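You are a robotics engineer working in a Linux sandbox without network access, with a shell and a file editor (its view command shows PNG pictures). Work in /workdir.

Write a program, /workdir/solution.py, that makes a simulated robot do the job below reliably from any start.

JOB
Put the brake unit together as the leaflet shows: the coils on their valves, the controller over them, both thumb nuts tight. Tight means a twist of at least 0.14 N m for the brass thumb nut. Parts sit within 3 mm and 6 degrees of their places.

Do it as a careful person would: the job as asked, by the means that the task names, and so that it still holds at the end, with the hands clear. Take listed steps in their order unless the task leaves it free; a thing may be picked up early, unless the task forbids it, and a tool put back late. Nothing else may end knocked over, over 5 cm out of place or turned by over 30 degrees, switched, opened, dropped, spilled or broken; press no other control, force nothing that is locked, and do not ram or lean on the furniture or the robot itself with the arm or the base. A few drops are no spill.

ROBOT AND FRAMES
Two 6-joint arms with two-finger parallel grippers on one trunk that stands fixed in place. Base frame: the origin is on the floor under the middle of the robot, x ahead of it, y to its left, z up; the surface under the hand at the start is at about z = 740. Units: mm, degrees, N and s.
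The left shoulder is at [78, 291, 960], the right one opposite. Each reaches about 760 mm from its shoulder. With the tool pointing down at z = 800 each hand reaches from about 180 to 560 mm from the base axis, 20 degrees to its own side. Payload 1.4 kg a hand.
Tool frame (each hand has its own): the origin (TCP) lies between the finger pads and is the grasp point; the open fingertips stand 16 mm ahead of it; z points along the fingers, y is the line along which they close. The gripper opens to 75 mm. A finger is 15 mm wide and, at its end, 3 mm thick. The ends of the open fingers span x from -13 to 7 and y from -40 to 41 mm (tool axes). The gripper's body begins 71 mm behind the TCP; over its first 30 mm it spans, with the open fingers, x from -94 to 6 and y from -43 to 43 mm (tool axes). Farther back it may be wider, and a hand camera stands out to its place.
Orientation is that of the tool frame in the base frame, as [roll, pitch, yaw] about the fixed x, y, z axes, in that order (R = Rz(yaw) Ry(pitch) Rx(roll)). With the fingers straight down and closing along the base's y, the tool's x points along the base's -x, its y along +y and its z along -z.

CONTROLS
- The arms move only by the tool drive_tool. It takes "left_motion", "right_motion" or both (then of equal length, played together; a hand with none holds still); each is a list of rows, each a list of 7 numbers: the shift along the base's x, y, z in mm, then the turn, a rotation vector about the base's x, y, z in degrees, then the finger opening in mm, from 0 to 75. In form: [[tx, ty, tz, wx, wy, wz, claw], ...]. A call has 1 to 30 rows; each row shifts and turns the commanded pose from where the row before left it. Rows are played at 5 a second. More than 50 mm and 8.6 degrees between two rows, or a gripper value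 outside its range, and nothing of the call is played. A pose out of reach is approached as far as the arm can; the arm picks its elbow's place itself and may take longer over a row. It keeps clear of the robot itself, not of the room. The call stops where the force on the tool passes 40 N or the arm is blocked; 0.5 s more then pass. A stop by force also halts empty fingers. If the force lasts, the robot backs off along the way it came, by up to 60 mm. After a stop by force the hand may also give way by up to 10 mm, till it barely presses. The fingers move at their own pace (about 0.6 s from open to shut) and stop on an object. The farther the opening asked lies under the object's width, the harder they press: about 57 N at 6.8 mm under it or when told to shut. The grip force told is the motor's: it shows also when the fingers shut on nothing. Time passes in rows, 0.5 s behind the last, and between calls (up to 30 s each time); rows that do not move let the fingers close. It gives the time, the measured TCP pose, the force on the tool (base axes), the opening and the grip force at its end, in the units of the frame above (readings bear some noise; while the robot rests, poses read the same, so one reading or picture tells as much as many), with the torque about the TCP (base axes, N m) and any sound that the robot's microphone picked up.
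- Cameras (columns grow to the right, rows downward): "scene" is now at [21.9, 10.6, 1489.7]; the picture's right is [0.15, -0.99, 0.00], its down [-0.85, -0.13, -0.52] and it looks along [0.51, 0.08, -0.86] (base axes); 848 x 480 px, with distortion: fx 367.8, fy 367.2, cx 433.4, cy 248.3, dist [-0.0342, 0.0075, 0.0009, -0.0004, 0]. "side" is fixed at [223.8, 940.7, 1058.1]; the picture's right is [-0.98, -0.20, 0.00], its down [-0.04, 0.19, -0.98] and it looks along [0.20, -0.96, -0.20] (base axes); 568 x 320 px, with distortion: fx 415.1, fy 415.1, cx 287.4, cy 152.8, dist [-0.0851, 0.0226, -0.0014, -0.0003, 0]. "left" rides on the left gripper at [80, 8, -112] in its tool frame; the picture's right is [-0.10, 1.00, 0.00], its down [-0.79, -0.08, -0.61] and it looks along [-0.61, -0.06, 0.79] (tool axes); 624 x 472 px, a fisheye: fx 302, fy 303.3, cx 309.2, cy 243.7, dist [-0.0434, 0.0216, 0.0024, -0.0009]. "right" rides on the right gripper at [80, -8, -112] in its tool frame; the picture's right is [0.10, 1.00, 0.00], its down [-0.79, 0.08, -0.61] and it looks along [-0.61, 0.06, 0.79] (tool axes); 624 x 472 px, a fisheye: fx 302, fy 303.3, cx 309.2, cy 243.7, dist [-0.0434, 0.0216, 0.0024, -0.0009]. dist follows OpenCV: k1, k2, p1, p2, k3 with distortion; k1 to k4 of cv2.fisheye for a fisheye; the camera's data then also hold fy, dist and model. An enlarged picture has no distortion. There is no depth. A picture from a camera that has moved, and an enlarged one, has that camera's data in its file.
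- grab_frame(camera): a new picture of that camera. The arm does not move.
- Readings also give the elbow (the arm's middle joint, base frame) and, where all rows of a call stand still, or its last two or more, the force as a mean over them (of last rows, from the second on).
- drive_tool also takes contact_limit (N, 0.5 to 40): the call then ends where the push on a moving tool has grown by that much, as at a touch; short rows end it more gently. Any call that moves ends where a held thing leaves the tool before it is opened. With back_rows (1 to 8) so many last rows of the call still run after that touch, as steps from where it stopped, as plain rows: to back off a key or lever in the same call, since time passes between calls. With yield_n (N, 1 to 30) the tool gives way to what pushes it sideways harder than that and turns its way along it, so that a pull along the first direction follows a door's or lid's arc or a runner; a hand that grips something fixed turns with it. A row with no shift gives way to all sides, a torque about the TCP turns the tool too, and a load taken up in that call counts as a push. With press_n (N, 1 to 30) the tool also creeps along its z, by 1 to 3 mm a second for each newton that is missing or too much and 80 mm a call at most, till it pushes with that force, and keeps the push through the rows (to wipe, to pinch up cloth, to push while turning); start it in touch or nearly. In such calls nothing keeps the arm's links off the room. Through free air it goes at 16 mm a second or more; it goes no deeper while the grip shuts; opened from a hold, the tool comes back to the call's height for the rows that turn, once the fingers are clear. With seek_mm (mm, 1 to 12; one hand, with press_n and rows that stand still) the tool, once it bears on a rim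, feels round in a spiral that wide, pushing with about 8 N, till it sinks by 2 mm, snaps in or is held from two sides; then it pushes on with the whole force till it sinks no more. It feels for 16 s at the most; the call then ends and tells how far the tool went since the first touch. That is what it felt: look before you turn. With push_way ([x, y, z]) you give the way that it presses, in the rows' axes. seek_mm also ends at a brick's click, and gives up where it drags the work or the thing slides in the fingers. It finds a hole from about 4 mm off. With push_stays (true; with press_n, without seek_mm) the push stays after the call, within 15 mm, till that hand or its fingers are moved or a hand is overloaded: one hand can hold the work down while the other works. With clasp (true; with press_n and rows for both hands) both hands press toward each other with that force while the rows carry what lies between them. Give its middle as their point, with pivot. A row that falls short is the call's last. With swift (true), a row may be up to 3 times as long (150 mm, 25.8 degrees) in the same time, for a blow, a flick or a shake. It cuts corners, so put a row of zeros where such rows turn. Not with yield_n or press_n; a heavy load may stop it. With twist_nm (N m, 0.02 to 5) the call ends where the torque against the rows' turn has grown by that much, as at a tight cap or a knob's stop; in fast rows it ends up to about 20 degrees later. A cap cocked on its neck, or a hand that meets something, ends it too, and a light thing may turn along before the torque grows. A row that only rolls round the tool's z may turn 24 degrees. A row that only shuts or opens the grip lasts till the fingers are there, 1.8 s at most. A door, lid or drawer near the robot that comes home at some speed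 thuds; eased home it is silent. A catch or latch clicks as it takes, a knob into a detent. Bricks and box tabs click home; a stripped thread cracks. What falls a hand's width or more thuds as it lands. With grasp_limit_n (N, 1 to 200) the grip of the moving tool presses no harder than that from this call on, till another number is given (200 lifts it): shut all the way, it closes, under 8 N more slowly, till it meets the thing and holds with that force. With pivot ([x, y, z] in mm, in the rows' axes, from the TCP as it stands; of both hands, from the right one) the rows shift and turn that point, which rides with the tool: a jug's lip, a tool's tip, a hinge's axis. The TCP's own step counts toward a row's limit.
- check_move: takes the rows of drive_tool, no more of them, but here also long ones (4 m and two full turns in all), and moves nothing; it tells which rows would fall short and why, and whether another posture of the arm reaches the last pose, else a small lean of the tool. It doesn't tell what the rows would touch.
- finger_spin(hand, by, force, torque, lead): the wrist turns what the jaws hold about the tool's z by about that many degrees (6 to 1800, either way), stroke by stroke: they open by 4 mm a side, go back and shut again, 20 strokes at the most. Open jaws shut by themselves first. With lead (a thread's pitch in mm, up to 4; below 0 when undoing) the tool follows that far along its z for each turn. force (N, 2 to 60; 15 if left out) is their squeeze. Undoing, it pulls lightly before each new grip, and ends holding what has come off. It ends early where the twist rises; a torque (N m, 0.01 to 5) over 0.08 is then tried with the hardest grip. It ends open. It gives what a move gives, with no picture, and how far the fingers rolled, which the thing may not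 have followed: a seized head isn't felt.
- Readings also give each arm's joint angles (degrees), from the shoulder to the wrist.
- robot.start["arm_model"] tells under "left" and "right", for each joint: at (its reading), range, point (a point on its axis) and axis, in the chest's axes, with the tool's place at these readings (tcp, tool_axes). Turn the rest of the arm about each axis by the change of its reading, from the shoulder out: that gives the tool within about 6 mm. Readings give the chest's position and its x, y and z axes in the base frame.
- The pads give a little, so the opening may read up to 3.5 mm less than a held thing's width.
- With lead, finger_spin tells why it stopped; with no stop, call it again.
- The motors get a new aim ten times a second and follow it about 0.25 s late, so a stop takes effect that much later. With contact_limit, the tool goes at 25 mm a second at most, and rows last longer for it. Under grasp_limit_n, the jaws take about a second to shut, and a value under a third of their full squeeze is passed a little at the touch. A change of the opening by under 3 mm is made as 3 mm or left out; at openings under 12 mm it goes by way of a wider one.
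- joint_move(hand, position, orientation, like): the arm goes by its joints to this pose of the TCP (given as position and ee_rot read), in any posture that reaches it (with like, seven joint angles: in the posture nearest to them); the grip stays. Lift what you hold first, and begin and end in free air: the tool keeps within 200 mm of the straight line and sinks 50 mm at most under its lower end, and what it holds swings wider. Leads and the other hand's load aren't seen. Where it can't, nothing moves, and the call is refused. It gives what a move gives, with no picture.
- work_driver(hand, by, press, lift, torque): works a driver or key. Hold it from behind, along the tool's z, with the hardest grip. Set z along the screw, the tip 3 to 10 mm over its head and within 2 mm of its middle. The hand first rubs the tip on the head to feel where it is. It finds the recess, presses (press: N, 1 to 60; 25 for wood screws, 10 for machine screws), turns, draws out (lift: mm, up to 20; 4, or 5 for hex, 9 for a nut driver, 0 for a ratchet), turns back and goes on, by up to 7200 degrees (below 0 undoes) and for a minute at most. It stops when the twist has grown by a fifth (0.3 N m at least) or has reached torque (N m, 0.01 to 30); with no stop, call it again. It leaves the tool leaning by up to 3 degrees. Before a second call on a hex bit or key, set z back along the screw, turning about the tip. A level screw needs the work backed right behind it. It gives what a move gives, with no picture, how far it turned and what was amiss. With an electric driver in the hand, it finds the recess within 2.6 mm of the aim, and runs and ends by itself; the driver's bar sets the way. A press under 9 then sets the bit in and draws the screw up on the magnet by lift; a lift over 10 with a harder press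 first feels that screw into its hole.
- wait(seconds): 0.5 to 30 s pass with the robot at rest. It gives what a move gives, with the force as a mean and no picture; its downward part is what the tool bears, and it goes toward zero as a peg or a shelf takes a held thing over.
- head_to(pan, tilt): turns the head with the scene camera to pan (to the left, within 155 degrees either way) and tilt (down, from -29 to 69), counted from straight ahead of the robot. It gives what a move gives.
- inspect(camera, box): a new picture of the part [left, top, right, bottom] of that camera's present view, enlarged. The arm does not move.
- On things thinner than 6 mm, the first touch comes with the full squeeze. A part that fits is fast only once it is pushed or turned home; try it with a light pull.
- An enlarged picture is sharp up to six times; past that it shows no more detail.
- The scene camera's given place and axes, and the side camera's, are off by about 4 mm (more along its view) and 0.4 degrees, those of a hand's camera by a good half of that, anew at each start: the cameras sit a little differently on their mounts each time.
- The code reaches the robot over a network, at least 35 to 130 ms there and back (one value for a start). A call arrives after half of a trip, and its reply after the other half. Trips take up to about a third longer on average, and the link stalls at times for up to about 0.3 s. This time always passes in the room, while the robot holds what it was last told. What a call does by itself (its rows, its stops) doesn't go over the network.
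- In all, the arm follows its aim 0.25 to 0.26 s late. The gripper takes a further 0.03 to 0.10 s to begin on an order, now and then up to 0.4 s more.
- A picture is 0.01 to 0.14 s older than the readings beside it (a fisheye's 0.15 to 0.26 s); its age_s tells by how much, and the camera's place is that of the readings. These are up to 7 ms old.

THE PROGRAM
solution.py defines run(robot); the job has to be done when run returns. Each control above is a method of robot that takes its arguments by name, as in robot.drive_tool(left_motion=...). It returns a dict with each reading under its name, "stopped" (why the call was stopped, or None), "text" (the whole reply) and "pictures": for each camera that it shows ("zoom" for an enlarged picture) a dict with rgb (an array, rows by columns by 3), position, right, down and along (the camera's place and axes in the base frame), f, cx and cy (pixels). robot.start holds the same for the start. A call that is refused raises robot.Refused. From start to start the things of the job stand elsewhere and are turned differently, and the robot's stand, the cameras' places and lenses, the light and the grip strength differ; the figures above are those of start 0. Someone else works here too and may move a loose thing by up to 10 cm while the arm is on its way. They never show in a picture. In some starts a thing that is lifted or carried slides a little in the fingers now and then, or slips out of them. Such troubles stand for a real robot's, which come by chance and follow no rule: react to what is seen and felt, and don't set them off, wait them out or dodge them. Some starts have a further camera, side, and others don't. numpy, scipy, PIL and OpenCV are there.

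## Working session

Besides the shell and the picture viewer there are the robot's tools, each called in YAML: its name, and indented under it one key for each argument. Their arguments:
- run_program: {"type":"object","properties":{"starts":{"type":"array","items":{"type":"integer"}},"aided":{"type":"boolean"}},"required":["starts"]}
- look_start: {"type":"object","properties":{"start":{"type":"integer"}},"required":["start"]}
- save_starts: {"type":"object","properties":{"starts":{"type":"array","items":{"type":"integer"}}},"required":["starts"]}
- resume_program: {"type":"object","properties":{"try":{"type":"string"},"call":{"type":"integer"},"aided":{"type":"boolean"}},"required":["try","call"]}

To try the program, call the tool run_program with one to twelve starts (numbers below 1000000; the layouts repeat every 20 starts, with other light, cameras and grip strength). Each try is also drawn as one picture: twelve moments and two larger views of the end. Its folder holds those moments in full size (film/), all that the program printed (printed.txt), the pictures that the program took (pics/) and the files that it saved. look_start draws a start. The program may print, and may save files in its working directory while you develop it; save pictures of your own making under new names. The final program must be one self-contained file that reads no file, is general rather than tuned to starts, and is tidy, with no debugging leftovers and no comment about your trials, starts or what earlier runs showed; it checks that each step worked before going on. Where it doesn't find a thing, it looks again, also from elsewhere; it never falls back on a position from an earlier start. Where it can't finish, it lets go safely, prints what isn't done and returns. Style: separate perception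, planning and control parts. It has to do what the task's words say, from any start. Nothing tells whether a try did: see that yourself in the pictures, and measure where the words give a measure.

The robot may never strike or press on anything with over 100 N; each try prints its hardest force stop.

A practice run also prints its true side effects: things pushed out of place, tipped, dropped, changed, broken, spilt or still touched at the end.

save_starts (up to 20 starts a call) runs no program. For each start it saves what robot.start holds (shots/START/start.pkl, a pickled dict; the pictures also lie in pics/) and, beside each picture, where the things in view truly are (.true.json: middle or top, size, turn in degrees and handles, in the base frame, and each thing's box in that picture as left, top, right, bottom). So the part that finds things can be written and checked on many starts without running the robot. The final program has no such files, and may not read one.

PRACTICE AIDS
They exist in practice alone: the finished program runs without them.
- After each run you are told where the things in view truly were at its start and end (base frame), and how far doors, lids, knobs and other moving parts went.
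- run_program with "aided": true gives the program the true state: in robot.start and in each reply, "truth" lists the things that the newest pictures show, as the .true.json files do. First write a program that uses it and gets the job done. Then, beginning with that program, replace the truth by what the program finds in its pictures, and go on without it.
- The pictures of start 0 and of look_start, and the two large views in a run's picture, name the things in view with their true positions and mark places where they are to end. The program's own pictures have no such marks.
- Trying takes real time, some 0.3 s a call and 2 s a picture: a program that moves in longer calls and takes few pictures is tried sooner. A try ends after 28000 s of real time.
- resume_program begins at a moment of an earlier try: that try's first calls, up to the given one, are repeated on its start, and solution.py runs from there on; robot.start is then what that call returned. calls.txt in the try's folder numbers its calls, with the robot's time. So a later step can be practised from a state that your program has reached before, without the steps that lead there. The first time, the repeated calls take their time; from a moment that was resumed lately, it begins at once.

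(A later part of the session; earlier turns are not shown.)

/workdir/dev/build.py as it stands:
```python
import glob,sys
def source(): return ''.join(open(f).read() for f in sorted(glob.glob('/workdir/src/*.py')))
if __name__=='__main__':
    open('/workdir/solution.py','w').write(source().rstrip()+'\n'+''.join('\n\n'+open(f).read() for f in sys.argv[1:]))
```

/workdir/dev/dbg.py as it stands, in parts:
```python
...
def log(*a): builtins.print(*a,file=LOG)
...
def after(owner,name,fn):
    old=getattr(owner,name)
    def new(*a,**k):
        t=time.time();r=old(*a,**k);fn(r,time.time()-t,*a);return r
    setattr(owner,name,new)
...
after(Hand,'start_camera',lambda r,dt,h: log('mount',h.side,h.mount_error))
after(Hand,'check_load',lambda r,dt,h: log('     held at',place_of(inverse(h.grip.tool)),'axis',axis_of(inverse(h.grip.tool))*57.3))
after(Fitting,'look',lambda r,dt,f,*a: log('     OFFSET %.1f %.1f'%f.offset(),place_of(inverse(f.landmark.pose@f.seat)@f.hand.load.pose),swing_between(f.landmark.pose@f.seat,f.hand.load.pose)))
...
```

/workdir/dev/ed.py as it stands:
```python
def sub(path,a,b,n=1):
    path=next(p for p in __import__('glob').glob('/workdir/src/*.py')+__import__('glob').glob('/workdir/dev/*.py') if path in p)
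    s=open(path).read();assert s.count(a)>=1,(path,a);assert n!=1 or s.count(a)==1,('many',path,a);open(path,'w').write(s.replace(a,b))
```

run_program:
  starts: [73,74,75,76,77,78,79,89]

```text
start 73: the program crashed; ended at 58 s after 45 calls; force stops 0; side effects: abs coil3 is still touched; picture: runs/022_start73/film.png
truly, at the start (base frame, mm): yellow valve coil middle [500.0, 201.0, 759.0], turned -46.0 degrees; yellow valve coil middle [417.0, 283.0, 759.0], turned -5.0 degrees; yellow valve coil middle [490.0, 341.0, 759.0], turned -130.0 degrees; blue valve coil middle [413.0, 157.0, 759.0], turned 71.0 degrees; blue valve coil middle [646.0, 209.0, 751.0], turned -83.0 degrees; blue valve coil middle [452.0, 209.0, 759.0], turned 58.0 degrees; brake controller middle [565.0, -36.0, 772.0], turned 20.0 degrees; brass thumb nut middle [361.0, -70.0, 747.0], turned 93.0 degrees; brass thumb nut middle [277.0, -63.0, 747.0], turned 7.0 degrees; brake valve block middle [522.0, 110.0, 791.0], turned -90.0 degrees; short blue kit board middle [505.0, 110.0, 748.0], turned -90.0 degrees
truly, at the end (base frame, mm): yellow valve coil middle [500.0, 201.0, 759.0], turned -46.0 degrees; yellow valve coil middle [417.0, 283.0, 759.0], turned -5.0 degrees; yellow valve coil middle [513.0, 107.0, 862.0], turned -130.0 degrees; blue valve coil middle [413.0, 157.0, 759.0], turned 71.0 degrees; blue valve coil middle [646.0, 209.0, 751.0], turned -83.0 degrees; blue valve coil middle [452.0, 209.0, 759.0], turned 58.0 degrees; brake controller middle [565.0, -36.0, 772.0], turned 20.0 degrees; brass thumb nut middle [361.0, -70.0, 747.0], turned 93.0 degrees; brass thumb nut middle [277.0, -63.0, 747.0], turned 7.0 degrees; brake valve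 block middle [522.0, 110.0, 791.0], turned -90.0 degrees; short blue kit board middle [505.0, 110.0, 748.0], turned -90.0 degrees; brake unit leaflet middle [799.0, 95.0, 873.0], turned -93.0 degrees
Traceback (most recent call last):
  File "solution.py", line 2007, in run
    def run(robot): _run(Counting(robot));log('== END real %.0f'%(time.time()-T0))
                    ~~~~^^^^^^^^^^^^^^^^^
  File "solution.py", line 1923, in run
    job.carry_out()
    ~~~~~~~~~~~~~^^
  File "solution.py", line 1853, in carry_out
    self.step(plan, planner)
    ~~~~~~~~~^^^^^^^^^^^^^^^
  File "solution.py", line 1884, in step
    self.transfer(hand, plan, planner)
    ~~~~~~~~~~~~~^^^^^^^^^^^^^^^^^^^^^
  File "solution.py", line 1904, in transfer
    return fit_part(hand, seat, goal, scene, obstacles)
  File "solution.py", line 1682, in fit_part
    fitting.arrive(obstacles)
    ~~~~~~~~~~~~~~^^^^^^^^^^^
  File "solution.py", line 1645, in arrive
    self.look(FIRST_SEARCH)
    ~~~~~~~~~^^^^^^^^^^^^^^
  File "solution.py", line 1974, in new
    t=time.time();r=old(*a,**k);fn(r,time.time()-t,*a);return r
                    ~~~^^^^^^^^
  File "solution.py", line 1633, in look
    self.hand.check_load([self.landmark])
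    ~~~~~~~~~~~~~~~~~~~~^^^^^^^^^^^^^^^^^
  File "solution.py", line 1974, in new
    t=time.time();r=old(*a,**k);fn(r,time.time()-t,*a);return r
                                ~~^^^^^^^^^^^^^^^^^^^^
TypeError: <lambda>() takes 3 positional arguments but 4 were given

start 74: the program crashed; ended at 61 s after 47 calls; force stops 0; side effects: abs coil3 is still touched; picture: runs/022_start74/film.png
truly, at the start (base frame, mm): yellow valve coil middle [604.0, 267.0, 759.0], turned -62.0 degrees; yellow valve coil middle [529.0, 411.0, 750.0], turned 6.0 degrees; yellow valve coil middle [466.0, 220.0, 759.0], turned 119.0 degrees; blue valve coil middle [396.0, 306.0, 759.0], turned 61.0 degrees; blue valve coil middle [518.0, 232.0, 759.0], turned 69.0 degrees; blue valve coil middle [470.0, 406.0, 750.0], turned -4.0 degrees; brake controller middle [556.0, -85.0, 772.0], turned -49.0 degrees; brass thumb nut middle [400.0, -125.0, 755.0], turned 88.0 degrees; brass thumb nut middle [382.0, -230.0, 747.0], turned -134.0 degrees; brake valve block middle [522.0, 110.0, 791.0], turned -90.0 degrees; short blue kit board middle [505.0, 110.0, 748.0], turned -90.0 degrees
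truly, at the end (base frame, mm): yellow valve coil middle [604.0, 267.0, 759.0], turned -62.0 degrees; yellow valve coil middle [529.0, 411.0, 750.0], turned 6.0 degrees; yellow valve coil middle [511.0, 109.0, 868.0], turned 125.0 degrees; blue valve coil middle [396.0, 306.0, 759.0], turned 61.0 degrees; blue valve coil middle [518.0, 232.0, 759.0], turned 69.0 degrees; blue valve coil middle [470.0, 406.0, 750.0], turned -4.0 degrees; brake controller middle [556.0, -85.0, 772.0], turned -49.0 degrees; brass thumb nut middle [400.0, -125.0, 755.0], turned 88.0 degrees; brass thumb nut middle [382.0, -230.0, 747.0], turned -134.0 degrees; brake valve block middle [522.0, 110.0, 791.0], turned -90.0 degrees; short blue kit board middle [505.0, 110.0, 748.0], turned -90.0 degrees; brake unit leaflet middle [799.0, 45.0, 873.0], turned -87.0 degrees
Traceback (most recent call last):
  File "solution.py", line 2007, in run
    def run(robot): _run(Counting(robot));log('== END real %.0f'%(time.time()-T0))
                    ~~~~^^^^^^^^^^^^^^^^^
  File "solution.py", line 1923, in run
    job.carry_out()
    ~~~~~~~~~~~~~^^
  File "solution.py", line 1853, in carry_out
    self.step(plan, planner)
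    ~~~~~~~~~^^^^^^^^^^^^^^^
  File "solution.py", line 1884, in step
    self.transfer(hand, plan, planner)
    ~~~~~~~~~~~~~^^^^^^^^^^^^^^^^^^^^^
  File "solution.py", line 1904, in transfer
    return fit_part(hand, seat, goal, scene, obstacles)
  File "solution.py", line 1682, in fit_part
    fitting.arrive(obstacles)
    ~~~~~~~~~~~~~~^^^^^^^^^^^
  File "solution.py", line 1645, in arrive
    self.look(FIRST_SEARCH)
    ~~~~~~~~~^^^^^^^^^^^^^^
  File "solution.py", line 1974, in new
    t=time.time();r=old(*a,**k);fn(r,time.time()-t,*a);return r
                    ~~~^^^^^^^^
  File "solution.py", line 1633, in look
    self.hand.check_load([self.landmark])
    ~~~~~~~~~~~~~~~~~~~~^^^^^^^^^^^^^^^^^
  File "solution.py", line 1974, in new
    t=time.time();r=old(*a,**k);fn(r,time.time()-t,*a);return r
                                ~~^^^^^^^^^^^^^^^^^^^^
TypeError: <lambda>() takes 3 positional arguments but 4 were given

start 75: the program crashed; ended at 73 s after 74 calls; force stops 0; side effects: abs coil3 is still touched; picture: runs/022_start75/film.png
truly, at the start (base frame, mm): yellow valve coil middle [653.0, 117.0, 751.0], turned 101.0 degrees; yellow valve coil middle [451.0, 203.0, 759.0], turned -122.0 degrees; yellow valve coil middle [418.0, 312.0, 759.0], turned -55.0 degrees; blue valve coil middle [550.0, 411.0, 750.0], turned 6.0 degrees; blue valve coil middle [595.0, 267.0, 759.0], turned 15.0 degrees; blue valve coil middle [381.0, 177.0, 754.0], turned -20.0 degrees; brake controller middle [588.0, -113.0, 772.0], turned -113.0 degrees; brass thumb nut middle [427.0, -87.0, 755.0], turned 113.0 degrees; brass thumb nut middle [302.0, -45.0, 747.0], turned 144.0 degrees; brake valve block middle [522.0, 110.0, 791.0], turned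 -90.0 degrees; short blue kit board middle [505.0, 110.0, 748.0], turned -90.0 degrees
truly, at the end (base frame, mm): yellow valve coil middle [653.0, 117.0, 751.0], turned 101.0 degrees; yellow valve coil middle [451.0, 203.0, 759.0], turned -122.0 degrees; yellow valve coil middle [511.0, 116.0, 855.0], turned -101.0 degrees; blue valve coil middle [550.0, 411.0, 750.0], turned 6.0 degrees; blue valve coil middle [595.0, 267.0, 759.0], turned 15.0 degrees; blue valve coil middle [381.0, 177.0, 754.0], turned -20.0 degrees; brake controller middle [588.0, -113.0, 772.0], turned -113.0 degrees; brass thumb nut middle [427.0, -87.0, 755.0], turned 113.0 degrees; brass thumb nut middle [302.0, -45.0, 747.0], turned 144.0 degrees; brake valve block middle [522.0, 110.0, 791.0], turned -90.0 degrees; short blue kit board middle [505.0, 110.0, 748.0], turned -90.0 degrees; brake unit leaflet middle [810.0, 9.0, 873.0], turned -87.0 degrees
Traceback (most recent call last):
  File "solution.py", line 2007, in run
    def run(robot): _run(Counting(robot));log('== END real %.0f'%(time.time()-T0))
                    ~~~~^^^^^^^^^^^^^^^^^
  File "solution.py", line 1923, in run
    job.carry_out()
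    ~~~~~~~~~~~~~^^
  File "solution.py", line 1853, in carry_out
    self.step(plan, planner)
    ~~~~~~~~~^^^^^^^^^^^^^^^
  File "solution.py", line 1884, in step
    self.transfer(hand, plan, planner)
    ~~~~~~~~~~~~~^^^^^^^^^^^^^^^^^^^^^
  File "solution.py", line 1904, in transfer
    return fit_part(hand, seat, goal, scene, obstacles)
  File "solution.py", line 1682, in fit_part
    fitting.arrive(obstacles)
    ~~~~~~~~~~~~~~^^^^^^^^^^^
  File "solution.py", line 1645, in arrive
    self.look(FIRST_SEARCH)
    ~~~~~~~~~^^^^^^^^^^^^^^
  File "solution.py", line 1974, in new
    t=time.time();r=old(*a,**k);fn(r,time.time()-t,*a);return r
                    ~~~^^^^^^^^
  File "solution.py", line 1633, in look
    self.hand.check_load([self.landmark])
    ~~~~~~~~~~~~~~~~~~~~^^^^^^^^^^^^^^^^^
  File "solution.py", line 1974, in new
    t=time.time();r=old(*a,**k);fn(r,time.time()-t,*a);return r
                                ~~^^^^^^^^^^^^^^^^^^^^
TypeError: <lambda>() takes 3 positional arguments but 4 were given

start 76: the program crashed; ended at 54 s after 45 calls; force stops 0; side effects: abs coil2 is still touched; picture: runs/022_start76/film.png
truly, at the start (base frame, mm): yellow valve coil middle [636.0, 125.0, 751.0], turned -126.0 degrees; yellow valve coil middle [439.0, 227.0, 759.0], turned -122.0 degrees; yellow valve coil middle [411.0, 285.0, 759.0], turned -100.0 degrees; blue valve coil middle [502.0, 364.0, 750.0], turned -174.0 degrees; blue valve coil middle [637.0, 247.0, 751.0], turned -125.0 degrees; blue valve coil middle [411.0, 163.0, 759.0], turned 57.0 degrees; brake controller middle [501.0, -110.0, 772.0], turned 103.0 degrees; brass thumb nut middle [319.0, -99.0, 747.0], turned -47.0 degrees; brass thumb nut middle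 [413.0, -98.0, 755.0], turned 85.0 degrees; blue t-shirt middle [658.0, -442.0, 784.0], its own corners (two of the hem, then the upper outer ends) [[650.0, -348.0, 743.0], [677.0, -452.0, 742.0], [529.0, -361.0, 752.0], [717.0, -373.0, 741.0]], the middle of its top edge [626.0, -552.0, 744.0], 12% lying open
truly, at the end (base frame, mm): yellow valve coil middle [636.0, 125.0, 751.0], turned -126.0 degrees; yellow valve coil middle [501.0, 80.0, 858.0], turned -154.0 degrees; yellow valve coil middle [411.0, 285.0, 759.0], turned -100.0 degrees; blue valve coil middle [502.0, 364.0, 750.0], turned -174.0 degrees; blue valve coil middle [637.0, 247.0, 751.0], turned -125.0 degrees; blue valve coil middle [411.0, 163.0, 759.0], turned 57.0 degrees; brake controller middle [501.0, -110.0, 772.0], turned 103.0 degrees; brass thumb nut middle [319.0, -99.0, 747.0], turned -47.0 degrees; brass thumb nut middle [413.0, -98.0, 755.0], turned 85.0 degrees; brake valve block middle [522.0, 60.0, 791.0], turned -90.0 degrees; short blue kit board middle [505.0, 60.0, 748.0], turned -90.0 degrees; brake unit leaflet middle [777.0, 97.0, 873.0], turned -90.0 degrees
Traceback (most recent call last):
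  File "solution.py", line 2007, in run
    def run(robot): _run(Counting(robot));log('== END real %.0f'%(time.time()-T0))
                    ~~~~^^^^^^^^^^^^^^^^^
  File "solution.py", line 1923, in run
    job.carry_out()
    ~~~~~~~~~~~~~^^
  File "solution.py", line 1853, in carry_out
    self.step(plan, planner)
    ~~~~~~~~~^^^^^^^^^^^^^^^
  File "solution.py", line 1884, in step
    self.transfer(hand, plan, planner)
    ~~~~~~~~~~~~~^^^^^^^^^^^^^^^^^^^^^
  File "solution.py", line 1904, in transfer
    return fit_part(hand, seat, goal, scene, obstacles)
  File "solution.py", line 1682, in fit_part
    fitting.arrive(obstacles)
    ~~~~~~~~~~~~~~^^^^^^^^^^^
  File "solution.py", line 1645, in arrive
    self.look(FIRST_SEARCH)
    ~~~~~~~~~^^^^^^^^^^^^^^
  File "solution.py", line 1974, in new
    t=time.time();r=old(*a,**k);fn(r,time.time()-t,*a);return r
                    ~~~^^^^^^^^
  File "solution.py", line 1633, in look
    self.hand.check_load([self.landmark])
    ~~~~~~~~~~~~~~~~~~~~^^^^^^^^^^^^^^^^^
  File "solution.py", line 1974, in new
    t=time.time();r=old(*a,**k);fn(r,time.time()-t,*a);return r
                                ~~^^^^^^^^^^^^^^^^^^^^
TypeError: <lambda>() takes 3 positional arguments but 4 were given

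start 77: the program crashed; ended at 52 s after 44 calls; force stops 0; side effects: abs coil3 is still touched; picture: runs/022_start77/film.png
truly, at the start (base frame, mm): yellow valve coil middle [658.0, -81.0, 751.0], turned -105.0 degrees; yellow valve coil middle [382.0, 113.0, 751.0], turned -88.0 degrees; yellow valve coil middle [380.0, 15.0, 751.0], turned 117.0 degrees; blue valve coil middle [548.0, 266.0, 751.0], turned -129.0 degrees; blue valve coil middle [659.0, 128.0, 751.0], turned -12.0 degrees; blue valve coil middle [417.0, 290.0, 751.0], turned 85.0 degrees; brake controller middle [521.0, -195.0, 772.0], turned 76.0 degrees; brass thumb nut middle [441.0, -328.0, 751.0], turned 7.0 degrees; brass thumb nut middle [336.0, -254.0, 747.0], turned 146.0 degrees; brake valve block middle [522.0, -40.0, 791.0], turned -90.0 degrees; short blue kit board middle [505.0, -40.0, 748.0], turned -90.0 degrees; return label middle [500.0, 710.0, 815.0], turned -90.0 degrees; label feeder middle [526.0, 710.0, 777.0], turned -90.0 degrees
truly, at the end (base frame, mm): yellow valve coil middle [658.0, -81.0, 751.0], turned -105.0 degrees; yellow valve coil middle [382.0, 113.0, 751.0], turned -88.0 degrees; yellow valve coil middle [508.0, -34.0, 851.0], turned 157.0 degrees; blue valve coil middle [548.0, 266.0, 751.0], turned -129.0 degrees; blue valve coil middle [659.0, 128.0, 751.0], turned -12.0 degrees; blue valve coil middle [417.0, 290.0, 751.0], turned 85.0 degrees; brake controller middle [521.0, -195.0, 772.0], turned 76.0 degrees; brass thumb nut middle [441.0, -328.0, 751.0], turned 7.0 degrees; brass thumb nut middle [336.0, -254.0, 747.0], turned 146.0 degrees; brake valve block middle [522.0, -40.0, 791.0], turned -90.0 degrees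; short blue kit board middle [505.0, -40.0, 748.0], turned -90.0 degrees; brake unit leaflet middle [803.0, -45.0, 873.0], turned -93.0 degrees; return label middle [500.0, 710.0, 815.0], turned -90.0 degrees; label feeder middle [526.0, 710.0, 777.0], turned -90.0 degrees
Traceback (most recent call last):
  File "solution.py", line 2007, in run
    def run(robot): _run(Counting(robot));log('== END real %.0f'%(time.time()-T0))
                    ~~~~^^^^^^^^^^^^^^^^^
  File "solution.py", line 1923, in run
    job.carry_out()
    ~~~~~~~~~~~~~^^
  File "solution.py", line 1853, in carry_out
    self.step(plan, planner)
    ~~~~~~~~~^^^^^^^^^^^^^^^
  File "solution.py", line 1884, in step
    self.transfer(hand, plan, planner)
    ~~~~~~~~~~~~~^^^^^^^^^^^^^^^^^^^^^
  File "solution.py", line 1904, in transfer
    return fit_part(hand, seat, goal, scene, obstacles)
  File "solution.py", line 1682, in fit_part
    fitting.arrive(obstacles)
    ~~~~~~~~~~~~~~^^^^^^^^^^^
  File "solution.py", line 1645, in arrive
    self.look(FIRST_SEARCH)
    ~~~~~~~~~^^^^^^^^^^^^^^
  File "solution.py", line 1974, in new
    t=time.time();r=old(*a,**k);fn(r,time.time()-t,*a);return r
                    ~~~^^^^^^^^
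  File "solution.py", line 1633, in look
    self.hand.check_load([self.landmark])
    ~~~~~~~~~~~~~~~~~~~~^^^^^^^^^^^^^^^^^
  File "solution.py", line 1974, in new
    t=time.time();r=old(*a,**k);fn(r,time.time()-t,*a);return r
                                ~~^^^^^^^^^^^^^^^^^^^^
TypeError: <lambda>() takes 3 positional arguments but 4 were given

start 78: the program crashed; ended at 59 s after 45 calls; force stops 0; side effects: abs coil3 is still touched; picture: runs/022_start78/film.png
truly, at the start (base frame, mm): yellow valve coil middle [648.0, 85.0, 751.0], turned -56.0 degrees; yellow valve coil middle [558.0, 361.0, 750.0], turned 169.0 degrees; yellow valve coil middle [381.0, 204.0, 751.0], turned -9.0 degrees; blue valve coil middle [487.0, 397.0, 751.0], turned 168.0 degrees; blue valve coil middle [556.0, 273.0, 759.0], turned 77.0 degrees; blue valve coil middle [414.0, 334.0, 759.0], turned 132.0 degrees; brake controller middle [607.0, -146.0, 772.0], turned 111.0 degrees; brass thumb nut middle [480.0, -210.0, 755.0], turned 177.0 degrees; brass thumb nut middle [358.0, -111.0, 747.0], turned 53.0 degrees; brake valve block middle [522.0, 60.0, 791.0], turned -90.0 degrees; short blue kit board middle [505.0, 60.0, 748.0], turned -90.0 degrees
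truly, at the end (base frame, mm): yellow valve coil middle [648.0, 85.0, 751.0], turned -56.0 degrees; yellow valve coil middle [558.0, 361.0, 750.0], turned 169.0 degrees; yellow valve coil middle [503.0, 65.0, 865.0], turned -54.0 degrees; blue valve coil middle [487.0, 397.0, 751.0], turned 168.0 degrees; blue valve coil middle [556.0, 273.0, 759.0], turned 77.0 degrees; blue valve coil middle [414.0, 334.0, 759.0], turned 132.0 degrees; brake controller middle [607.0, -146.0, 772.0], turned 111.0 degrees; brass thumb nut middle [480.0, -210.0, 755.0], turned 177.0 degrees; brass thumb nut middle [358.0, -111.0, 747.0], turned 53.0 degrees; brake valve block middle [522.0, 60.0, 791.0], turned -90.0 degrees; short blue kit board middle [505.0, 60.0, 748.0], turned -90.0 degrees; brake unit leaflet middle [809.0, 91.0, 873.0], turned -89.0 degrees
Traceback (most recent call last):
  File "solution.py", line 2007, in run
    def run(robot): _run(Counting(robot));log('== END real %.0f'%(time.time()-T0))
                    ~~~~^^^^^^^^^^^^^^^^^
  File "solution.py", line 1923, in run
    job.carry_out()
    ~~~~~~~~~~~~~^^
  File "solution.py", line 1853, in carry_out
    self.step(plan, planner)
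    ~~~~~~~~~^^^^^^^^^^^^^^^
  File "solution.py", line 1884, in step
    self.transfer(hand, plan, planner)
    ~~~~~~~~~~~~~^^^^^^^^^^^^^^^^^^^^^
  File "solution.py", line 1904, in transfer
    return fit_part(hand, seat, goal, scene, obstacles)
  File "solution.py", line 1682, in fit_part
    fitting.arrive(obstacles)
    ~~~~~~~~~~~~~~^^^^^^^^^^^
  File "solution.py", line 1645, in arrive
    self.look(FIRST_SEARCH)
    ~~~~~~~~~^^^^^^^^^^^^^^
  File "solution.py", line 1974, in new
    t=time.time();r=old(*a,**k);fn(r,time.time()-t,*a);return r
                    ~~~^^^^^^^^
  File "solution.py", line 1633, in look
    self.hand.check_load([self.landmark])
    ~~~~~~~~~~~~~~~~~~~~^^^^^^^^^^^^^^^^^
  File "solution.py", line 1974, in new
    t=time.time();r=old(*a,**k);fn(r,time.time()-t,*a);return r
                                ~~^^^^^^^^^^^^^^^^^^^^
TypeError: <lambda>() takes 3 positional arguments but 4 were given

start 79: the program crashed; ended at 55 s after 47 calls; force stops 0; side effects: abs coil3 is still touched; picture: runs/022_start79/film.png
truly, at the start (base frame, mm): yellow valve coil middle [658.0, 145.0, 751.0], turned -49.0 degrees; yellow valve coil middle [436.0, 184.0, 759.0], turned -67.0 degrees; yellow valve coil middle [354.0, 153.0, 751.0], turned -115.0 degrees; blue valve coil middle [435.0, 309.0, 751.0], turned 72.0 degrees; blue valve coil middle [674.0, 204.0, 751.0], turned 111.0 degrees; blue valve coil middle [415.0, 69.0, 759.0], turned -104.0 degrees; brake controller middle [537.0, -175.0, 772.0], turned -90.0 degrees; brass thumb nut middle [458.0, -177.0, 755.0], turned -118.0 degrees; brass thumb nut middle [399.0, -199.0, 755.0], turned -30.0 degrees; brake valve block middle [522.0, 10.0, 791.0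], turned -90.0 degrees; short blue kit board middle [505.0, 10.0, 748.0], turned -90.0 degrees
truly, at the end (base frame, mm): yellow valve coil middle [658.0, 145.0, 751.0], turned -49.0 degrees; yellow valve coil middle [436.0, 184.0, 759.0], turned -67.0 degrees; yellow valve coil middle [509.0, 0.0, 863.0], turned -129.0 degrees; blue valve coil middle [435.0, 309.0, 751.0], turned 72.0 degrees; blue valve coil middle [674.0, 204.0, 751.0], turned 111.0 degrees; blue valve coil middle [415.0, 69.0, 759.0], turned -104.0 degrees; brake controller middle [537.0, -175.0, 772.0], turned -90.0 degrees; brass thumb nut middle [458.0, -177.0, 755.0], turned -118.0 degrees; brass thumb nut middle [399.0, -199.0, 755.0], turned -30.0 degrees; brake valve block middle [522.0, 10.0, 791.0], turned -90.0 degrees; short blue kit board middle [505.0, 10.0, 748.0], turned -90.0 degrees; brake unit leaflet middle [815.0, -31.0, 873.0], turned -88.0 degrees
Traceback (most recent call last):
  File "solution.py", line 2007, in run
    def run(robot): _run(Counting(robot));log('== END real %.0f'%(time.time()-T0))
                    ~~~~^^^^^^^^^^^^^^^^^
  File "solution.py", line 1923, in run
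    job.carry_out()
    ~~~~~~~~~~~~~^^
  File "solution.py", line 1853, in carry_out
    self.step(plan, planner)
    ~~~~~~~~~^^^^^^^^^^^^^^^
  File "solution.py", line 1884, in step
    self.transfer(hand, plan, planner)
    ~~~~~~~~~~~~~^^^^^^^^^^^^^^^^^^^^^
  File "solution.py", line 1904, in transfer
    return fit_part(hand, seat, goal, scene, obstacles)
  File "solution.py", line 1682, in fit_part
    fitting.arrive(obstacles)
    ~~~~~~~~~~~~~~^^^^^^^^^^^
  File "solution.py", line 1645, in arrive
    self.look(FIRST_SEARCH)
    ~~~~~~~~~^^^^^^^^^^^^^^
  File "solution.py", line 1974, in new
    t=time.time();r=old(*a,**k);fn(r,time.time()-t,*a);return r
                    ~~~^^^^^^^^
  File "solution.py", line 1633, in look
    self.hand.check_load([self.landmark])
    ~~~~~~~~~~~~~~~~~~~~^^^^^^^^^^^^^^^^^
  File "solution.py", line 1974, in new
    t=time.time();r=old(*a,**k);fn(r,time.time()-t,*a);return r
                                ~~^^^^^^^^^^^^^^^^^^^^
TypeError: <lambda>() takes 3 positional arguments but 4 were given

start 89: the program crashed; ended at 57 s after 45 calls; force stops 0; side effects: abs coil3 is still touched; picture: runs/022_start89/film.png
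truly, at the start (base frame, mm): yellow valve coil middle [508.0, 130.0, 759.0], turned 6.0 degrees; yellow valve coil middle [456.0, 231.0, 759.0], turned -33.0 degrees; yellow valve coil middle [491.0, 301.0, 751.0], turned 152.0 degrees; blue valve coil middle [373.0, 48.0, 750.0], turned -90.0 degrees; blue valve coil middle [603.0, 135.0, 759.0], turned 127.0 degrees; blue valve coil middle [410.0, 143.0, 759.0], turned -121.0 degrees; brake controller middle [595.0, -214.0, 772.0], turned -10.0 degrees; brass thumb nut middle [319.0, -195.0, 747.0], turned -126.0 degrees; brass thumb nut middle [404.0, -361.0, 747.0], turned 25.0 degrees; brake valve block middle [522.0, -40.0, 791.0], turned -90.0 degrees; short blue kit board middle [505.0, -40.0, 748.0], turned -90.0 degrees; return label middle [500.0, 710.0, 815.0], turned -90.0 degrees; label feeder middle [526.0, 710.0, 777.0], turned -90.0 degrees
truly, at the end (base frame, mm): yellow valve coil middle [508.0, 130.0, 759.0], turned 6.0 degrees; yellow valve coil middle [456.0, 231.0, 759.0], turned -33.0 degrees; yellow valve coil middle [512.0, -38.0, 867.0], turned 106.0 degrees; blue valve coil middle [373.0, 48.0, 750.0], turned -90.0 degrees; blue valve coil middle [603.0, 135.0, 759.0], turned 127.0 degrees; blue valve coil middle [410.0, 143.0, 759.0], turned -121.0 degrees; brake controller middle [595.0, -214.0, 772.0], turned -10.0 degrees; brass thumb nut middle [319.0, -195.0, 747.0], turned -126.0 degrees; brass thumb nut middle [404.0, -361.0, 747.0], turned 25.0 degrees; brake valve block middle [522.0, -40.0, 791.0], turned -90.0 degrees; short blue kit board middle [505.0, -40.0, 748.0], turned -90.0 degrees; brake unit leaflet middle [810.0, 68.0, 873.0], turned -88.0 degrees
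Traceback (most recent call last):
  File "solution.py", line 2007, in run
    def run(robot): _run(Counting(robot));log('== END real %.0f'%(time.time()-T0))
                    ~~~~^^^^^^^^^^^^^^^^^
  File "solution.py", line 1923, in run
    job.carry_out()
    ~~~~~~~~~~~~~^^
  File "solution.py", line 1853, in carry_out
    self.step(plan, planner)
    ~~~~~~~~~^^^^^^^^^^^^^^^
  File "solution.py", line 1884, in step
    self.transfer(hand, plan, planner)
    ~~~~~~~~~~~~~^^^^^^^^^^^^^^^^^^^^^
  File "solution.py", line 1904, in transfer
    return fit_part(hand, seat, goal, scene, obstacles)
  File "solution.py", line 1682, in fit_part
    fitting.arrive(obstacles)
    ~~~~~~~~~~~~~~^^^^^^^^^^^
  File "solution.py", line 1645, in arrive
    self.look(FIRST_SEARCH)
    ~~~~~~~~~^^^^^^^^^^^^^^
  File "solution.py", line 1974, in new
    t=time.time();r=old(*a,**k);fn(r,time.time()-t,*a);return r
                    ~~~^^^^^^^^
  File "solution.py", line 1633, in look
    self.hand.check_load([self.landmark])
    ~~~~~~~~~~~~~~~~~~~~^^^^^^^^^^^^^^^^^
  File "solution.py", line 1974, in new
    t=time.time();r=old(*a,**k);fn(r,time.time()-t,*a);return r
                                ~~^^^^^^^^^^^^^^^^^^^^
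TypeError: <lambda>() takes 3 positional arguments but 4 were given
```

```bash
cd /workdir; cd dev; python3 - <<'EOF'
from ed import sub
sub('dbg.py',"after(Hand,'check_load',lambda r,dt,h: log","after(Hand,'check_load',lambda r,dt,h,*a: log")
sub('dbg.py',"        t=time.time();r=old(*a,**k);fn(r,time.time()-t,*a);return r","        t=time.time();r=old(*a,**k)\n        try: fn(r,time.time()-t,*a)\n        except Exception as e: log('LOGGER',name,repr(e))\n        return r")
EOF
cd ..; python3 dev/build.py dev/dbg.py; python3 -c "
import runpy,os;os.chdir('/tmp');runpy.run_path('/workdir/solution.py')" && echo ok; python3 -m pyflakes solution.py 2>&1 | head; rm -rf runs/022_start*/pics
```

```text
ok
python3.13: No module named pyflakes
```

run_program:
  starts: [93,94,95,96,97,98,99,109]

```text
start 93: the program ran to its end; ended at 1859 s after 1510 calls; force stops 0; side effects: none; picture: runs/023_start93/film.png
truly, at the start (base frame, mm): yellow valve coil middle [500.0, 201.0, 759.0], turned -46.0 degrees; yellow valve coil middle [417.0, 283.0, 759.0], turned -5.0 degrees; yellow valve coil middle [490.0, 340.0, 759.0], turned -130.0 degrees; blue valve coil middle [413.0, 157.0, 759.0], turned 71.0 degrees; blue valve coil middle [646.0, 209.0, 751.0], turned -83.0 degrees; blue valve coil middle [452.0, 209.0, 759.0], turned 58.0 degrees; brake controller middle [565.0, -36.0, 772.0], turned 20.0 degrees; brass thumb nut middle [361.0, -70.0, 747.0], turned 93.0 degrees; brass thumb nut middle [277.0, -63.0, 747.0], turned 7.0 degrees; brake valve block middle [522.0, 110.0, 791.0], turned -90.0 degrees; short blue kit board middle [505.0, 110.0, 748.0], turned -90.0 degrees
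truly, at the end (base frame, mm): yellow valve coil middle [515.0, 140.0, 805.0], turned -63.0 degrees; yellow valve coil middle [515.0, 110.0, 805.0], turned -15.0 degrees; yellow valve coil middle [515.0, 80.0, 805.0], turned 166.0 degrees; blue valve coil middle [475.0, 110.0, 805.0], turned 37.0 degrees; blue valve coil middle [475.0, 80.0, 805.0], turned -155.0 degrees; blue valve coil middle [474.0, 140.0, 805.0], turned 57.0 degrees; brake controller middle [494.0, 110.0, 818.0], turned -90.0 degrees; brass thumb nut middle [528.0, 162.0, 833.0], turned -177.0 degrees; brass thumb nut middle [277.0, -63.0, 747.0], turned 7.0 degrees
Trying again: the left hand does not see what it came for.
Trying again: the left hand does not see what it came for.
Trying again: the left hand does not see what it came for.
Trying again: the left hand does not see what it came for.
Trying again: the left hand does not see what it came for.
Trying again: the left hand does not see what it came for.
Trying again: the left hand does not see what it came for.
Looking again: the right hand does not see what it came for.
Looking again: the right hand does not see what it came for.
Looking again: the right hand does not see what it came for.
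Giving up: no way was found to fit the thumb nut.
Not done: thumb nut.

start 94: the program ran to its end; ended at 2653 s after 1944 calls; force stops 0; side effects: none; picture: runs/023_start94/film.png
truly, at the start (base frame, mm): yellow valve coil middle [604.0, 267.0, 759.0], turned -62.0 degrees; yellow valve coil middle [529.0, 411.0, 750.0], turned 6.0 degrees; yellow valve coil middle [466.0, 220.0, 759.0], turned 119.0 degrees; blue valve coil middle [396.0, 306.0, 759.0], turned 61.0 degrees; blue valve coil middle [518.0, 232.0, 759.0], turned 69.0 degrees; blue valve coil middle [470.0, 406.0, 750.0], turned -4.0 degrees; brake controller middle [556.0, -85.0, 772.0], turned -49.0 degrees; brass thumb nut middle [400.0, -125.0, 755.0], turned 88.0 degrees; brass thumb nut middle [382.0, -230.0, 747.0], turned -134.0 degrees; brake valve block middle [522.0, 110.0, 791.0], turned -90.0 degrees; short blue kit board middle [505.0, 110.0, 748.0], turned -90.0 degrees
truly, at the end (base frame, mm): yellow valve coil middle [516.0, 81.0, 805.0], turned -118.0 degrees; yellow valve coil middle [515.0, 141.0, 805.0], turned -65.0 degrees; yellow valve coil middle [515.0, 111.0, 805.0], turned 71.0 degrees; blue valve coil middle [476.0, 141.0, 805.0], turned 166.0 degrees; blue valve coil middle [476.0, 111.0, 805.0], turned -35.0 degrees; blue valve coil middle [476.0, 81.0, 805.0], turned -101.0 degrees; brake controller middle [496.0, 111.0, 818.0], turned -90.0 degrees; brass thumb nut middle [529.0, 163.0, 833.0], turned -172.0 degrees; brass thumb nut middle [470.0, 59.0, 833.0], turned -63.0 degrees; blue t-shirt middle [658.0, -391.0, 784.0], its own corners (two of the hem, then the upper outer ends) [[650.0, -298.0, 743.0], [677.0,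 -402.0, 742.0], [529.0, -311.0, 752.0], [717.0, -323.0, 741.0]], the middle of its top edge [626.0, -502.0, 744.0], 12% lying open
Trying again: the left hand does not see what it came for.
Trying again: the left hand does not see what it came for.
Trying again: the left hand does not see what it came for.
Trying again: the left hand does not see what it came for.
Trying again: the left hand does not see what it came for.
Trying again: the left hand does not see what it came for.
Trying again: the blue coil could not be lined up with its place.
Trying again: the left hand does not see what it came for.
While setting down: the left hand does not see what it came for.
Trying again: the left hand does not see what it came for.
While setting down: the left hand does not see what it came for.
Trying again: the left hand does not see what it came for.
Trying again: the left hand does not see what it came for.
Trying again: the blue coil could not be lined up with its place.
Trying again: the blue coil could not be lined up with its place.
Trying again: the left hand does not see what it came for.
Trying again: the left hand does not see what it came for.
Trying again: the right hand does not see what it came for.
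Trying again: the left hand does not see what it came for.
The brake unit is assembled, and both nuts are tight.

start 95: the program ran to its end; ended at 2427 s after 1796 calls; force stops 0; side effects: none; picture: runs/023_start95/film.png
truly, at the start (base frame, mm): yellow valve coil middle [653.0, 117.0, 751.0], turned 101.0 degrees; yellow valve coil middle [451.0, 203.0, 759.0], turned -122.0 degrees; yellow valve coil middle [418.0, 312.0, 759.0], turned -55.0 degrees; blue valve coil middle [550.0, 411.0, 750.0], turned 6.0 degrees; blue valve coil middle [595.0, 267.0, 759.0], turned 15.0 degrees; blue valve coil middle [381.0, 177.0, 754.0], turned -20.0 degrees; brake controller middle [588.0, -113.0, 772.0], turned -113.0 degrees; brass thumb nut middle [427.0, -87.0, 755.0], turned 113.0 degrees; brass thumb nut middle [302.0, -45.0, 747.0], turned 144.0 degrees; brake valve block middle [522.0, 110.0, 791.0], turned -90.0 degrees; short blue kit board middle [505.0, 110.0, 748.0], turned -90.0 degrees
truly, at the end (base frame, mm): yellow valve coil middle [514.0, 139.0, 805.0], turned -134.0 degrees; yellow valve coil middle [514.0, 79.0, 805.0], turned -107.0 degrees; yellow valve coil middle [514.0, 109.0, 805.0], turned -81.0 degrees; blue valve coil middle [474.0, 140.0, 805.0], turned -60.0 degrees; blue valve coil middle [474.0, 79.0, 805.0], turned 64.0 degrees; blue valve coil middle [474.0, 109.0, 805.0], turned -27.0 degrees; brake controller middle [494.0, 109.0, 818.0], turned -90.0 degrees; brass thumb nut middle [469.0, 58.0, 833.0], turned 158.0 degrees; brass thumb nut middle [528.0, 161.0, 833.0], turned -118.0 degrees
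Trying again: the left hand does not see what it came for.
Trying again: the left hand does not see what it came for.
Trying again: the left hand does not see what it came for.
Trying again: the left hand does not see what it came for.
Trying again: the left hand does not see what it came for.
Trying again: the left hand does not see what it came for.
Trying again: the left hand does not see what it came for.
Trying again: the right hand does not see what it came for.
Trying again: the left hand does not see what it came for.
While setting down: the left hand does not see what it came for.
Trying again: the left hand does not see what it came for.
Trying again: the left hand does not see what it came for.
Trying again: the blue coil could not be lined up with its place.
Trying again: the left hand does not see what it came for.
Trying again: the left arm does not reach that far.
While setting down: the left hand does not see what it came for.
Trying again: the left hand does not see what it came for.
The brake unit is assembled, and both nuts are tight.

start 96: the program ran to its end; ended at 2081 s after 1441 calls; force stops 0; side effects: none; picture: runs/023_start96/film.png
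truly, at the start (base frame, mm): yellow valve coil middle [636.0, 125.0, 751.0], turned -126.0 degrees; yellow valve coil middle [439.0, 227.0, 759.0], turned -122.0 degrees; yellow valve coil middle [411.0, 285.0, 759.0], turned -100.0 degrees; blue valve coil middle [502.0, 364.0, 750.0], turned -174.0 degrees; blue valve coil middle [637.0, 247.0, 751.0], turned -125.0 degrees; blue valve coil middle [411.0, 163.0, 759.0], turned 57.0 degrees; brake controller middle [501.0, -110.0, 772.0], turned 103.0 degrees; brass thumb nut middle [319.0, -99.0, 747.0], turned -47.0 degrees; brass thumb nut middle [413.0, -98.0, 755.0], turned 85.0 degrees; brake valve block middle [522.0, 60.0, 791.0], turned -90.0 degrees; short blue kit board middle [505.0, 60.0, 748.0], turned -90.0 degrees
truly, at the end (base frame, mm): yellow valve coil middle [516.0, 89.0, 805.0], turned 143.0 degrees; yellow valve coil middle [515.0, 29.0, 805.0], turned -178.0 degrees; yellow valve coil middle [516.0, 60.0, 805.0], turned -132.0 degrees; blue valve coil middle [476.0, 89.0, 805.0], turned -99.0 degrees; blue valve coil middle [476.0, 30.0, 805.0], turned 125.0 degrees; blue valve coil middle [475.0, 60.0, 805.0], turned 24.0 degrees; brake controller middle [496.0, 60.0, 818.0], turned -90.0 degrees; brass thumb nut middle [529.0, 111.0, 833.0], turned 51.0 degrees; brass thumb nut middle [471.0, 7.0, 833.0], turned 137.0 degrees
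Trying again: the left hand does not see what it came for.
Trying again: the left hand does not see what it came for.
Trying again: the left hand does not see what it came for.
Trying again: the left hand does not see what it came for.
Trying again: the left hand does not see what it came for.
Trying again: the right hand does not see what it came for.
Trying again: the right hand does not see what it came for.
Trying again: the right hand does not see what it came for.
Trying again: the right hand does not see what it came for.
Trying again: the left hand does not see what it came for.
Trying again: the right hand does not see what it came for.
The brake unit is assembled, and both nuts are tight.

start 97: the program ran to its end; ended at 2379 s after 1769 calls; force stops 0; side effects: none; picture: runs/023_start97/film.png
truly, at the start (base frame, mm): yellow valve coil middle [658.0, -81.0, 751.0], turned -105.0 degrees; yellow valve coil middle [382.0, 113.0, 751.0], turned -88.0 degrees; yellow valve coil middle [380.0, 15.0, 751.0], turned 117.0 degrees; blue valve coil middle [548.0, 266.0, 751.0], turned -129.0 degrees; blue valve coil middle [659.0, 128.0, 751.0], turned -12.0 degrees; blue valve coil middle [417.0, 290.0, 751.0], turned 85.0 degrees; brake controller middle [521.0, -195.0, 772.0], turned 76.0 degrees; brass thumb nut middle [441.0, -328.0, 751.0], turned 7.0 degrees; brass thumb nut middle [336.0, -254.0, 747.0], turned 146.0 degrees; brake valve block middle [522.0, -40.0, 791.0], turned -90.0 degrees; short blue kit board middle [505.0, -40.0, 748.0], turned -90.0 degrees
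truly, at the end (base frame, mm): yellow valve coil middle [515.0, -11.0, 805.0], turned -83.0 degrees; yellow valve coil middle [515.0, -71.0, 805.0], turned -23.0 degrees; yellow valve coil middle [514.0, -41.0, 805.0], turned 166.0 degrees; blue valve coil middle [474.0, -71.0, 805.0], turned 125.0 degrees; blue valve coil middle [475.0, -41.0, 805.0], turned -53.0 degrees; blue valve coil middle [475.0, -11.0, 805.0], turned 98.0 degrees; brake controller middle [494.0, -40.0, 818.0], turned -91.0 degrees; brass thumb nut middle [469.0, -93.0, 833.0], turned 93.0 degrees; brass thumb nut middle [527.0, 11.0, 833.0], turned -137.0 degrees; return label middle [500.0, 710.0, 815.0], turned -90.0 degrees; label feeder middle [526.0, 710.0, 777.0], turned -90.0 degrees
Trying again: the controller slipped out of the fingers.
Trying again: the left hand does not see what it came for.
Trying again: the right hand does not see what it came for.
Trying again: the right hand does not see what it came for.
Trying again: the right hand does not see what it came for.
Trying again: the left hand does not see what it came for.
While setting down: the left hand does not see what it came for.
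Trying again: the left hand does not see what it came for.
Trying again: the blue coil slipped out of the fingers.
Trying again: the right hand does not see what it came for.
Trying again: the blue coil slipped out of the fingers.
Trying again: the left hand does not see what it came for.
Trying again: the blue coil slipped out of the fingers.
Trying again: the right hand does not see what it came for.
Trying again: the thumb nut does not lie as it seemed to.
Trying again: the right hand does not see what it came for.
Trying again: the right hand does not see what it came for.
Trying again: the right hand does not see what it came for.
Trying again: the right hand does not see what it came for.
Trying again: the right hand does not see what it came for.
The brake unit is assembled, and both nuts are tight.

start 98: the program ran to its end; ended at 2113 s after 1643 calls; force stops 0; side effects: none; picture: runs/023_start98/film.png
truly, at the start (base frame, mm): yellow valve coil middle [648.0, 85.0, 751.0], turned -56.0 degrees; yellow valve coil middle [558.0, 361.0, 750.0], turned 169.0 degrees; yellow valve coil middle [381.0, 204.0, 751.0], turned -9.0 degrees; blue valve coil middle [487.0, 397.0, 751.0], turned 168.0 degrees; blue valve coil middle [556.0, 273.0, 759.0], turned 77.0 degrees; blue valve coil middle [414.0, 334.0, 759.0], turned 132.0 degrees; brake controller middle [607.0, -146.0, 772.0], turned 111.0 degrees; brass thumb nut middle [480.0, -210.0, 755.0], turned 177.0 degrees; brass thumb nut middle [358.0, -111.0, 747.0], turned 53.0 degrees; brake valve block middle [522.0, 60.0, 791.0], turned -90.0 degrees; short blue kit board middle [505.0, 60.0, 748.0], turned -90.0 degrees
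truly, at the end (base frame, mm): yellow valve coil middle [514.0, 31.0, 805.0], turned -55.0 degrees; yellow valve coil middle [514.0, 91.0, 805.0], turned -42.0 degrees; yellow valve coil middle [514.0, 60.0, 805.0], turned -53.0 degrees; blue valve coil middle [474.0, 61.0, 805.0], turned -169.0 degrees; blue valve coil middle [474.0, 31.0, 805.0], turned 3.0 degrees; blue valve coil middle [475.0, 91.0, 805.0], turned -168.0 degrees; brake controller middle [494.0, 60.0, 818.0], turned -90.0 degrees; brass thumb nut middle [469.0, 8.0, 833.0], turned -133.0 degrees; brass thumb nut middle [527.0, 112.0, 833.0], turned 152.0 degrees
Trying again: the left hand does not see what it came for.
Trying again: the left hand does not see what it came for.
Trying again: the blue coil could not be lined up with its place.
Trying again: the right hand does not see what it came for.
Trying again: the left hand does not see what it came for.
Trying again: the left hand does not see what it came for.
Trying again: the left hand does not see what it came for.
Trying again: the left hand does not see what it came for.
Trying again: the left hand does not see what it came for.
Trying again: the blue coil could not be lined up with its place.
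Trying again: the right hand does not see what it came for.
Trying again: the left hand does not see what it came for.
Trying again: the right hand does not see what it came for.
Trying again: the nut is not on its stud.
The brake unit is assembled, and both nuts are tight.

start 99: the program ran to its end; ended at 1886 s after 1361 calls; force stops 0; side effects: none; picture: runs/023_start99/film.png
truly, at the start (base frame, mm): yellow valve coil middle [658.0, 145.0, 751.0], turned -49.0 degrees; yellow valve coil middle [436.0, 184.0, 759.0], turned -67.0 degrees; yellow valve coil middle [354.0, 153.0, 751.0], turned -115.0 degrees; blue valve coil middle [435.0, 309.0, 751.0], turned 72.0 degrees; blue valve coil middle [674.0, 203.0, 751.0], turned 111.0 degrees; blue valve coil middle [415.0, 69.0, 759.0], turned -104.0 degrees; brake controller middle [537.0, -175.0, 772.0], turned -90.0 degrees; brass thumb nut middle [458.0, -177.0, 755.0], turned -118.0 degrees; brass thumb nut middle [399.0, -199.0, 755.0], turned -30.0 degrees; return label middle [500.0, 760.0, 815.0], turned -90.0 degrees; blue t-shirt middle [658.0, -492.0, 784.0], its own corners (two of the hem, then the upper outer ends) [[650.0, -398.0, 743.0], [677.0, -502.0, 742.0], [529.0, -411.0, 752.0], [717.0, -423.0, 741.0]], the middle of its top edge [626.0, -602.0, 744.0], 12% lying open; label feeder middle [526.0, 760.0, 777.0], turned -90.0 degrees
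truly, at the end (base frame, mm): yellow valve coil middle [514.0, 40.0, 805.0], turned -37.0 degrees; yellow valve coil middle [514.0, -20.0, 805.0], turned -120.0 degrees; yellow valve coil middle [514.0, 10.0, 805.0], turned -129.0 degrees; blue valve coil middle [474.0, 10.0, 805.0], turned -36.0 degrees; blue valve coil middle [474.0, -20.0, 805.0], turned 37.0 degrees; blue valve coil middle [474.0, 39.0, 805.0], turned -95.0 degrees; brake controller middle [494.0, 9.0, 818.0], turned -90.0 degrees; brass thumb nut middle [469.0, -42.0, 833.0], turned -36.0 degrees; brass thumb nut middle [527.0, 62.0, 833.0], turned 59.0 degrees; return label middle [500.0, 760.0, 815.0], turned -90.0 degrees
Trying again: the blue coil could not be lined up with its place.
While setting down: the left hand does not see what it came for.
Trying again: the left hand does not see what it came for.
Trying again: the right hand does not see what it came for.
Trying again: the left hand does not see what it came for.
Trying again: the left hand does not see what it came for.
Trying again: the right hand does not see what it came for.
Trying again: the right hand does not see what it came for.
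Trying again: the right hand does not see what it came for.
Trying again: the right hand does not see what it came for.
Trying again: the right hand does not see what it came for.
The brake unit is assembled, and both nuts are tight.

start 109: the program ran to its end; ended at 2013 s after 1408 calls; force stops 0; side effects: none; picture: runs/023_start109/film.png
truly, at the start (base frame, mm): yellow valve coil middle [508.0, 130.0, 759.0], turned 6.0 degrees; yellow valve coil middle [456.0, 231.0, 759.0], turned -33.0 degrees; yellow valve coil middle [491.0, 301.0, 751.0], turned 152.0 degrees; blue valve coil middle [373.0, 48.0, 750.0], turned -90.0 degrees; blue valve coil middle [603.0, 135.0, 759.0], turned 127.0 degrees; blue valve coil middle [410.0, 143.0, 759.0], turned -121.0 degrees; brake controller middle [595.0, -214.0, 772.0], turned -10.0 degrees; brass thumb nut middle [319.0, -195.0, 747.0], turned -126.0 degrees; brass thumb nut middle [403.0, -361.0, 747.0], turned 25.0 degrees; brake valve block middle [522.0, -40.0, 791.0], turned -90.0 degrees; short blue kit board middle [505.0, -40.0, 748.0], turned -90.0 degrees; return label middle [500.0, 710.0, 815.0], turned -90.0 degrees; label feeder middle [526.0, 710.0, 777.0], turned -90.0 degrees
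truly, at the end (base frame, mm): yellow valve coil middle [515.0, -9.0, 805.0], turned 52.0 degrees; yellow valve coil middle [515.0, -69.0, 805.0], turned -93.0 degrees; yellow valve coil middle [515.0, -39.0, 805.0], turned 86.0 degrees; blue valve coil middle [474.0, -10.0, 805.0], turned -131.0 degrees; blue valve coil middle [475.0, -39.0, 805.0], turned 35.0 degrees; blue valve coil middle [474.0, -69.0, 805.0], turned 177.0 degrees; brake controller middle [495.0, -40.0, 818.0], turned -90.0 degrees; brass thumb nut middle [528.0, 13.0, 833.0], turned -46.0 degrees; brass thumb nut middle [280.0, 101.0, 752.0], turned 1.0 degrees; return label middle [500.0, 710.0, 815.0], turned -90.0 degrees; label feeder middle [526.0, 710.0, 777.0], turned -90.0 degrees
Trying again: the left hand does not see what it came for.
Trying again: the right hand does not see what it came for.
Trying again: the right hand does not see what it came for.
Trying again: the left hand does not see what it came for.
Trying again: the right hand does not see what it came for.
Trying again: the left hand does not see what it came for.
Trying again: the right hand does not see what it came for.
Trying again: the right hand does not see what it came for.
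While setting down: the right hand does not see what it came for.
Trying again: the thumb nut does not lie as it seemed to.
Trying again: the thumb nut does not lie as it seemed to.
Trying again: the right hand does not see what it came for.
Trying again: the right hand does not see what it came for.
Trying again: the right hand does not see what it came for.
Trying again: the thumb nut does not lie as it seemed to.
Trying again: the thumb nut does not lie as it seemed to.
Trying again: the thumb nut does not lie as it seemed to.
Looking again: the left hand does not see what it came for.
Looking again: the right hand does not see what it came for.
Looking again: the left hand does not see what it came for.
Looking again: the right hand does not see what it came for.
Looking again: the left hand does not see what it came for.
Looking again: the right hand does not see what it came for.
Giving up: no way was found to fit the thumb nut.
Not done: thumb nut.
```

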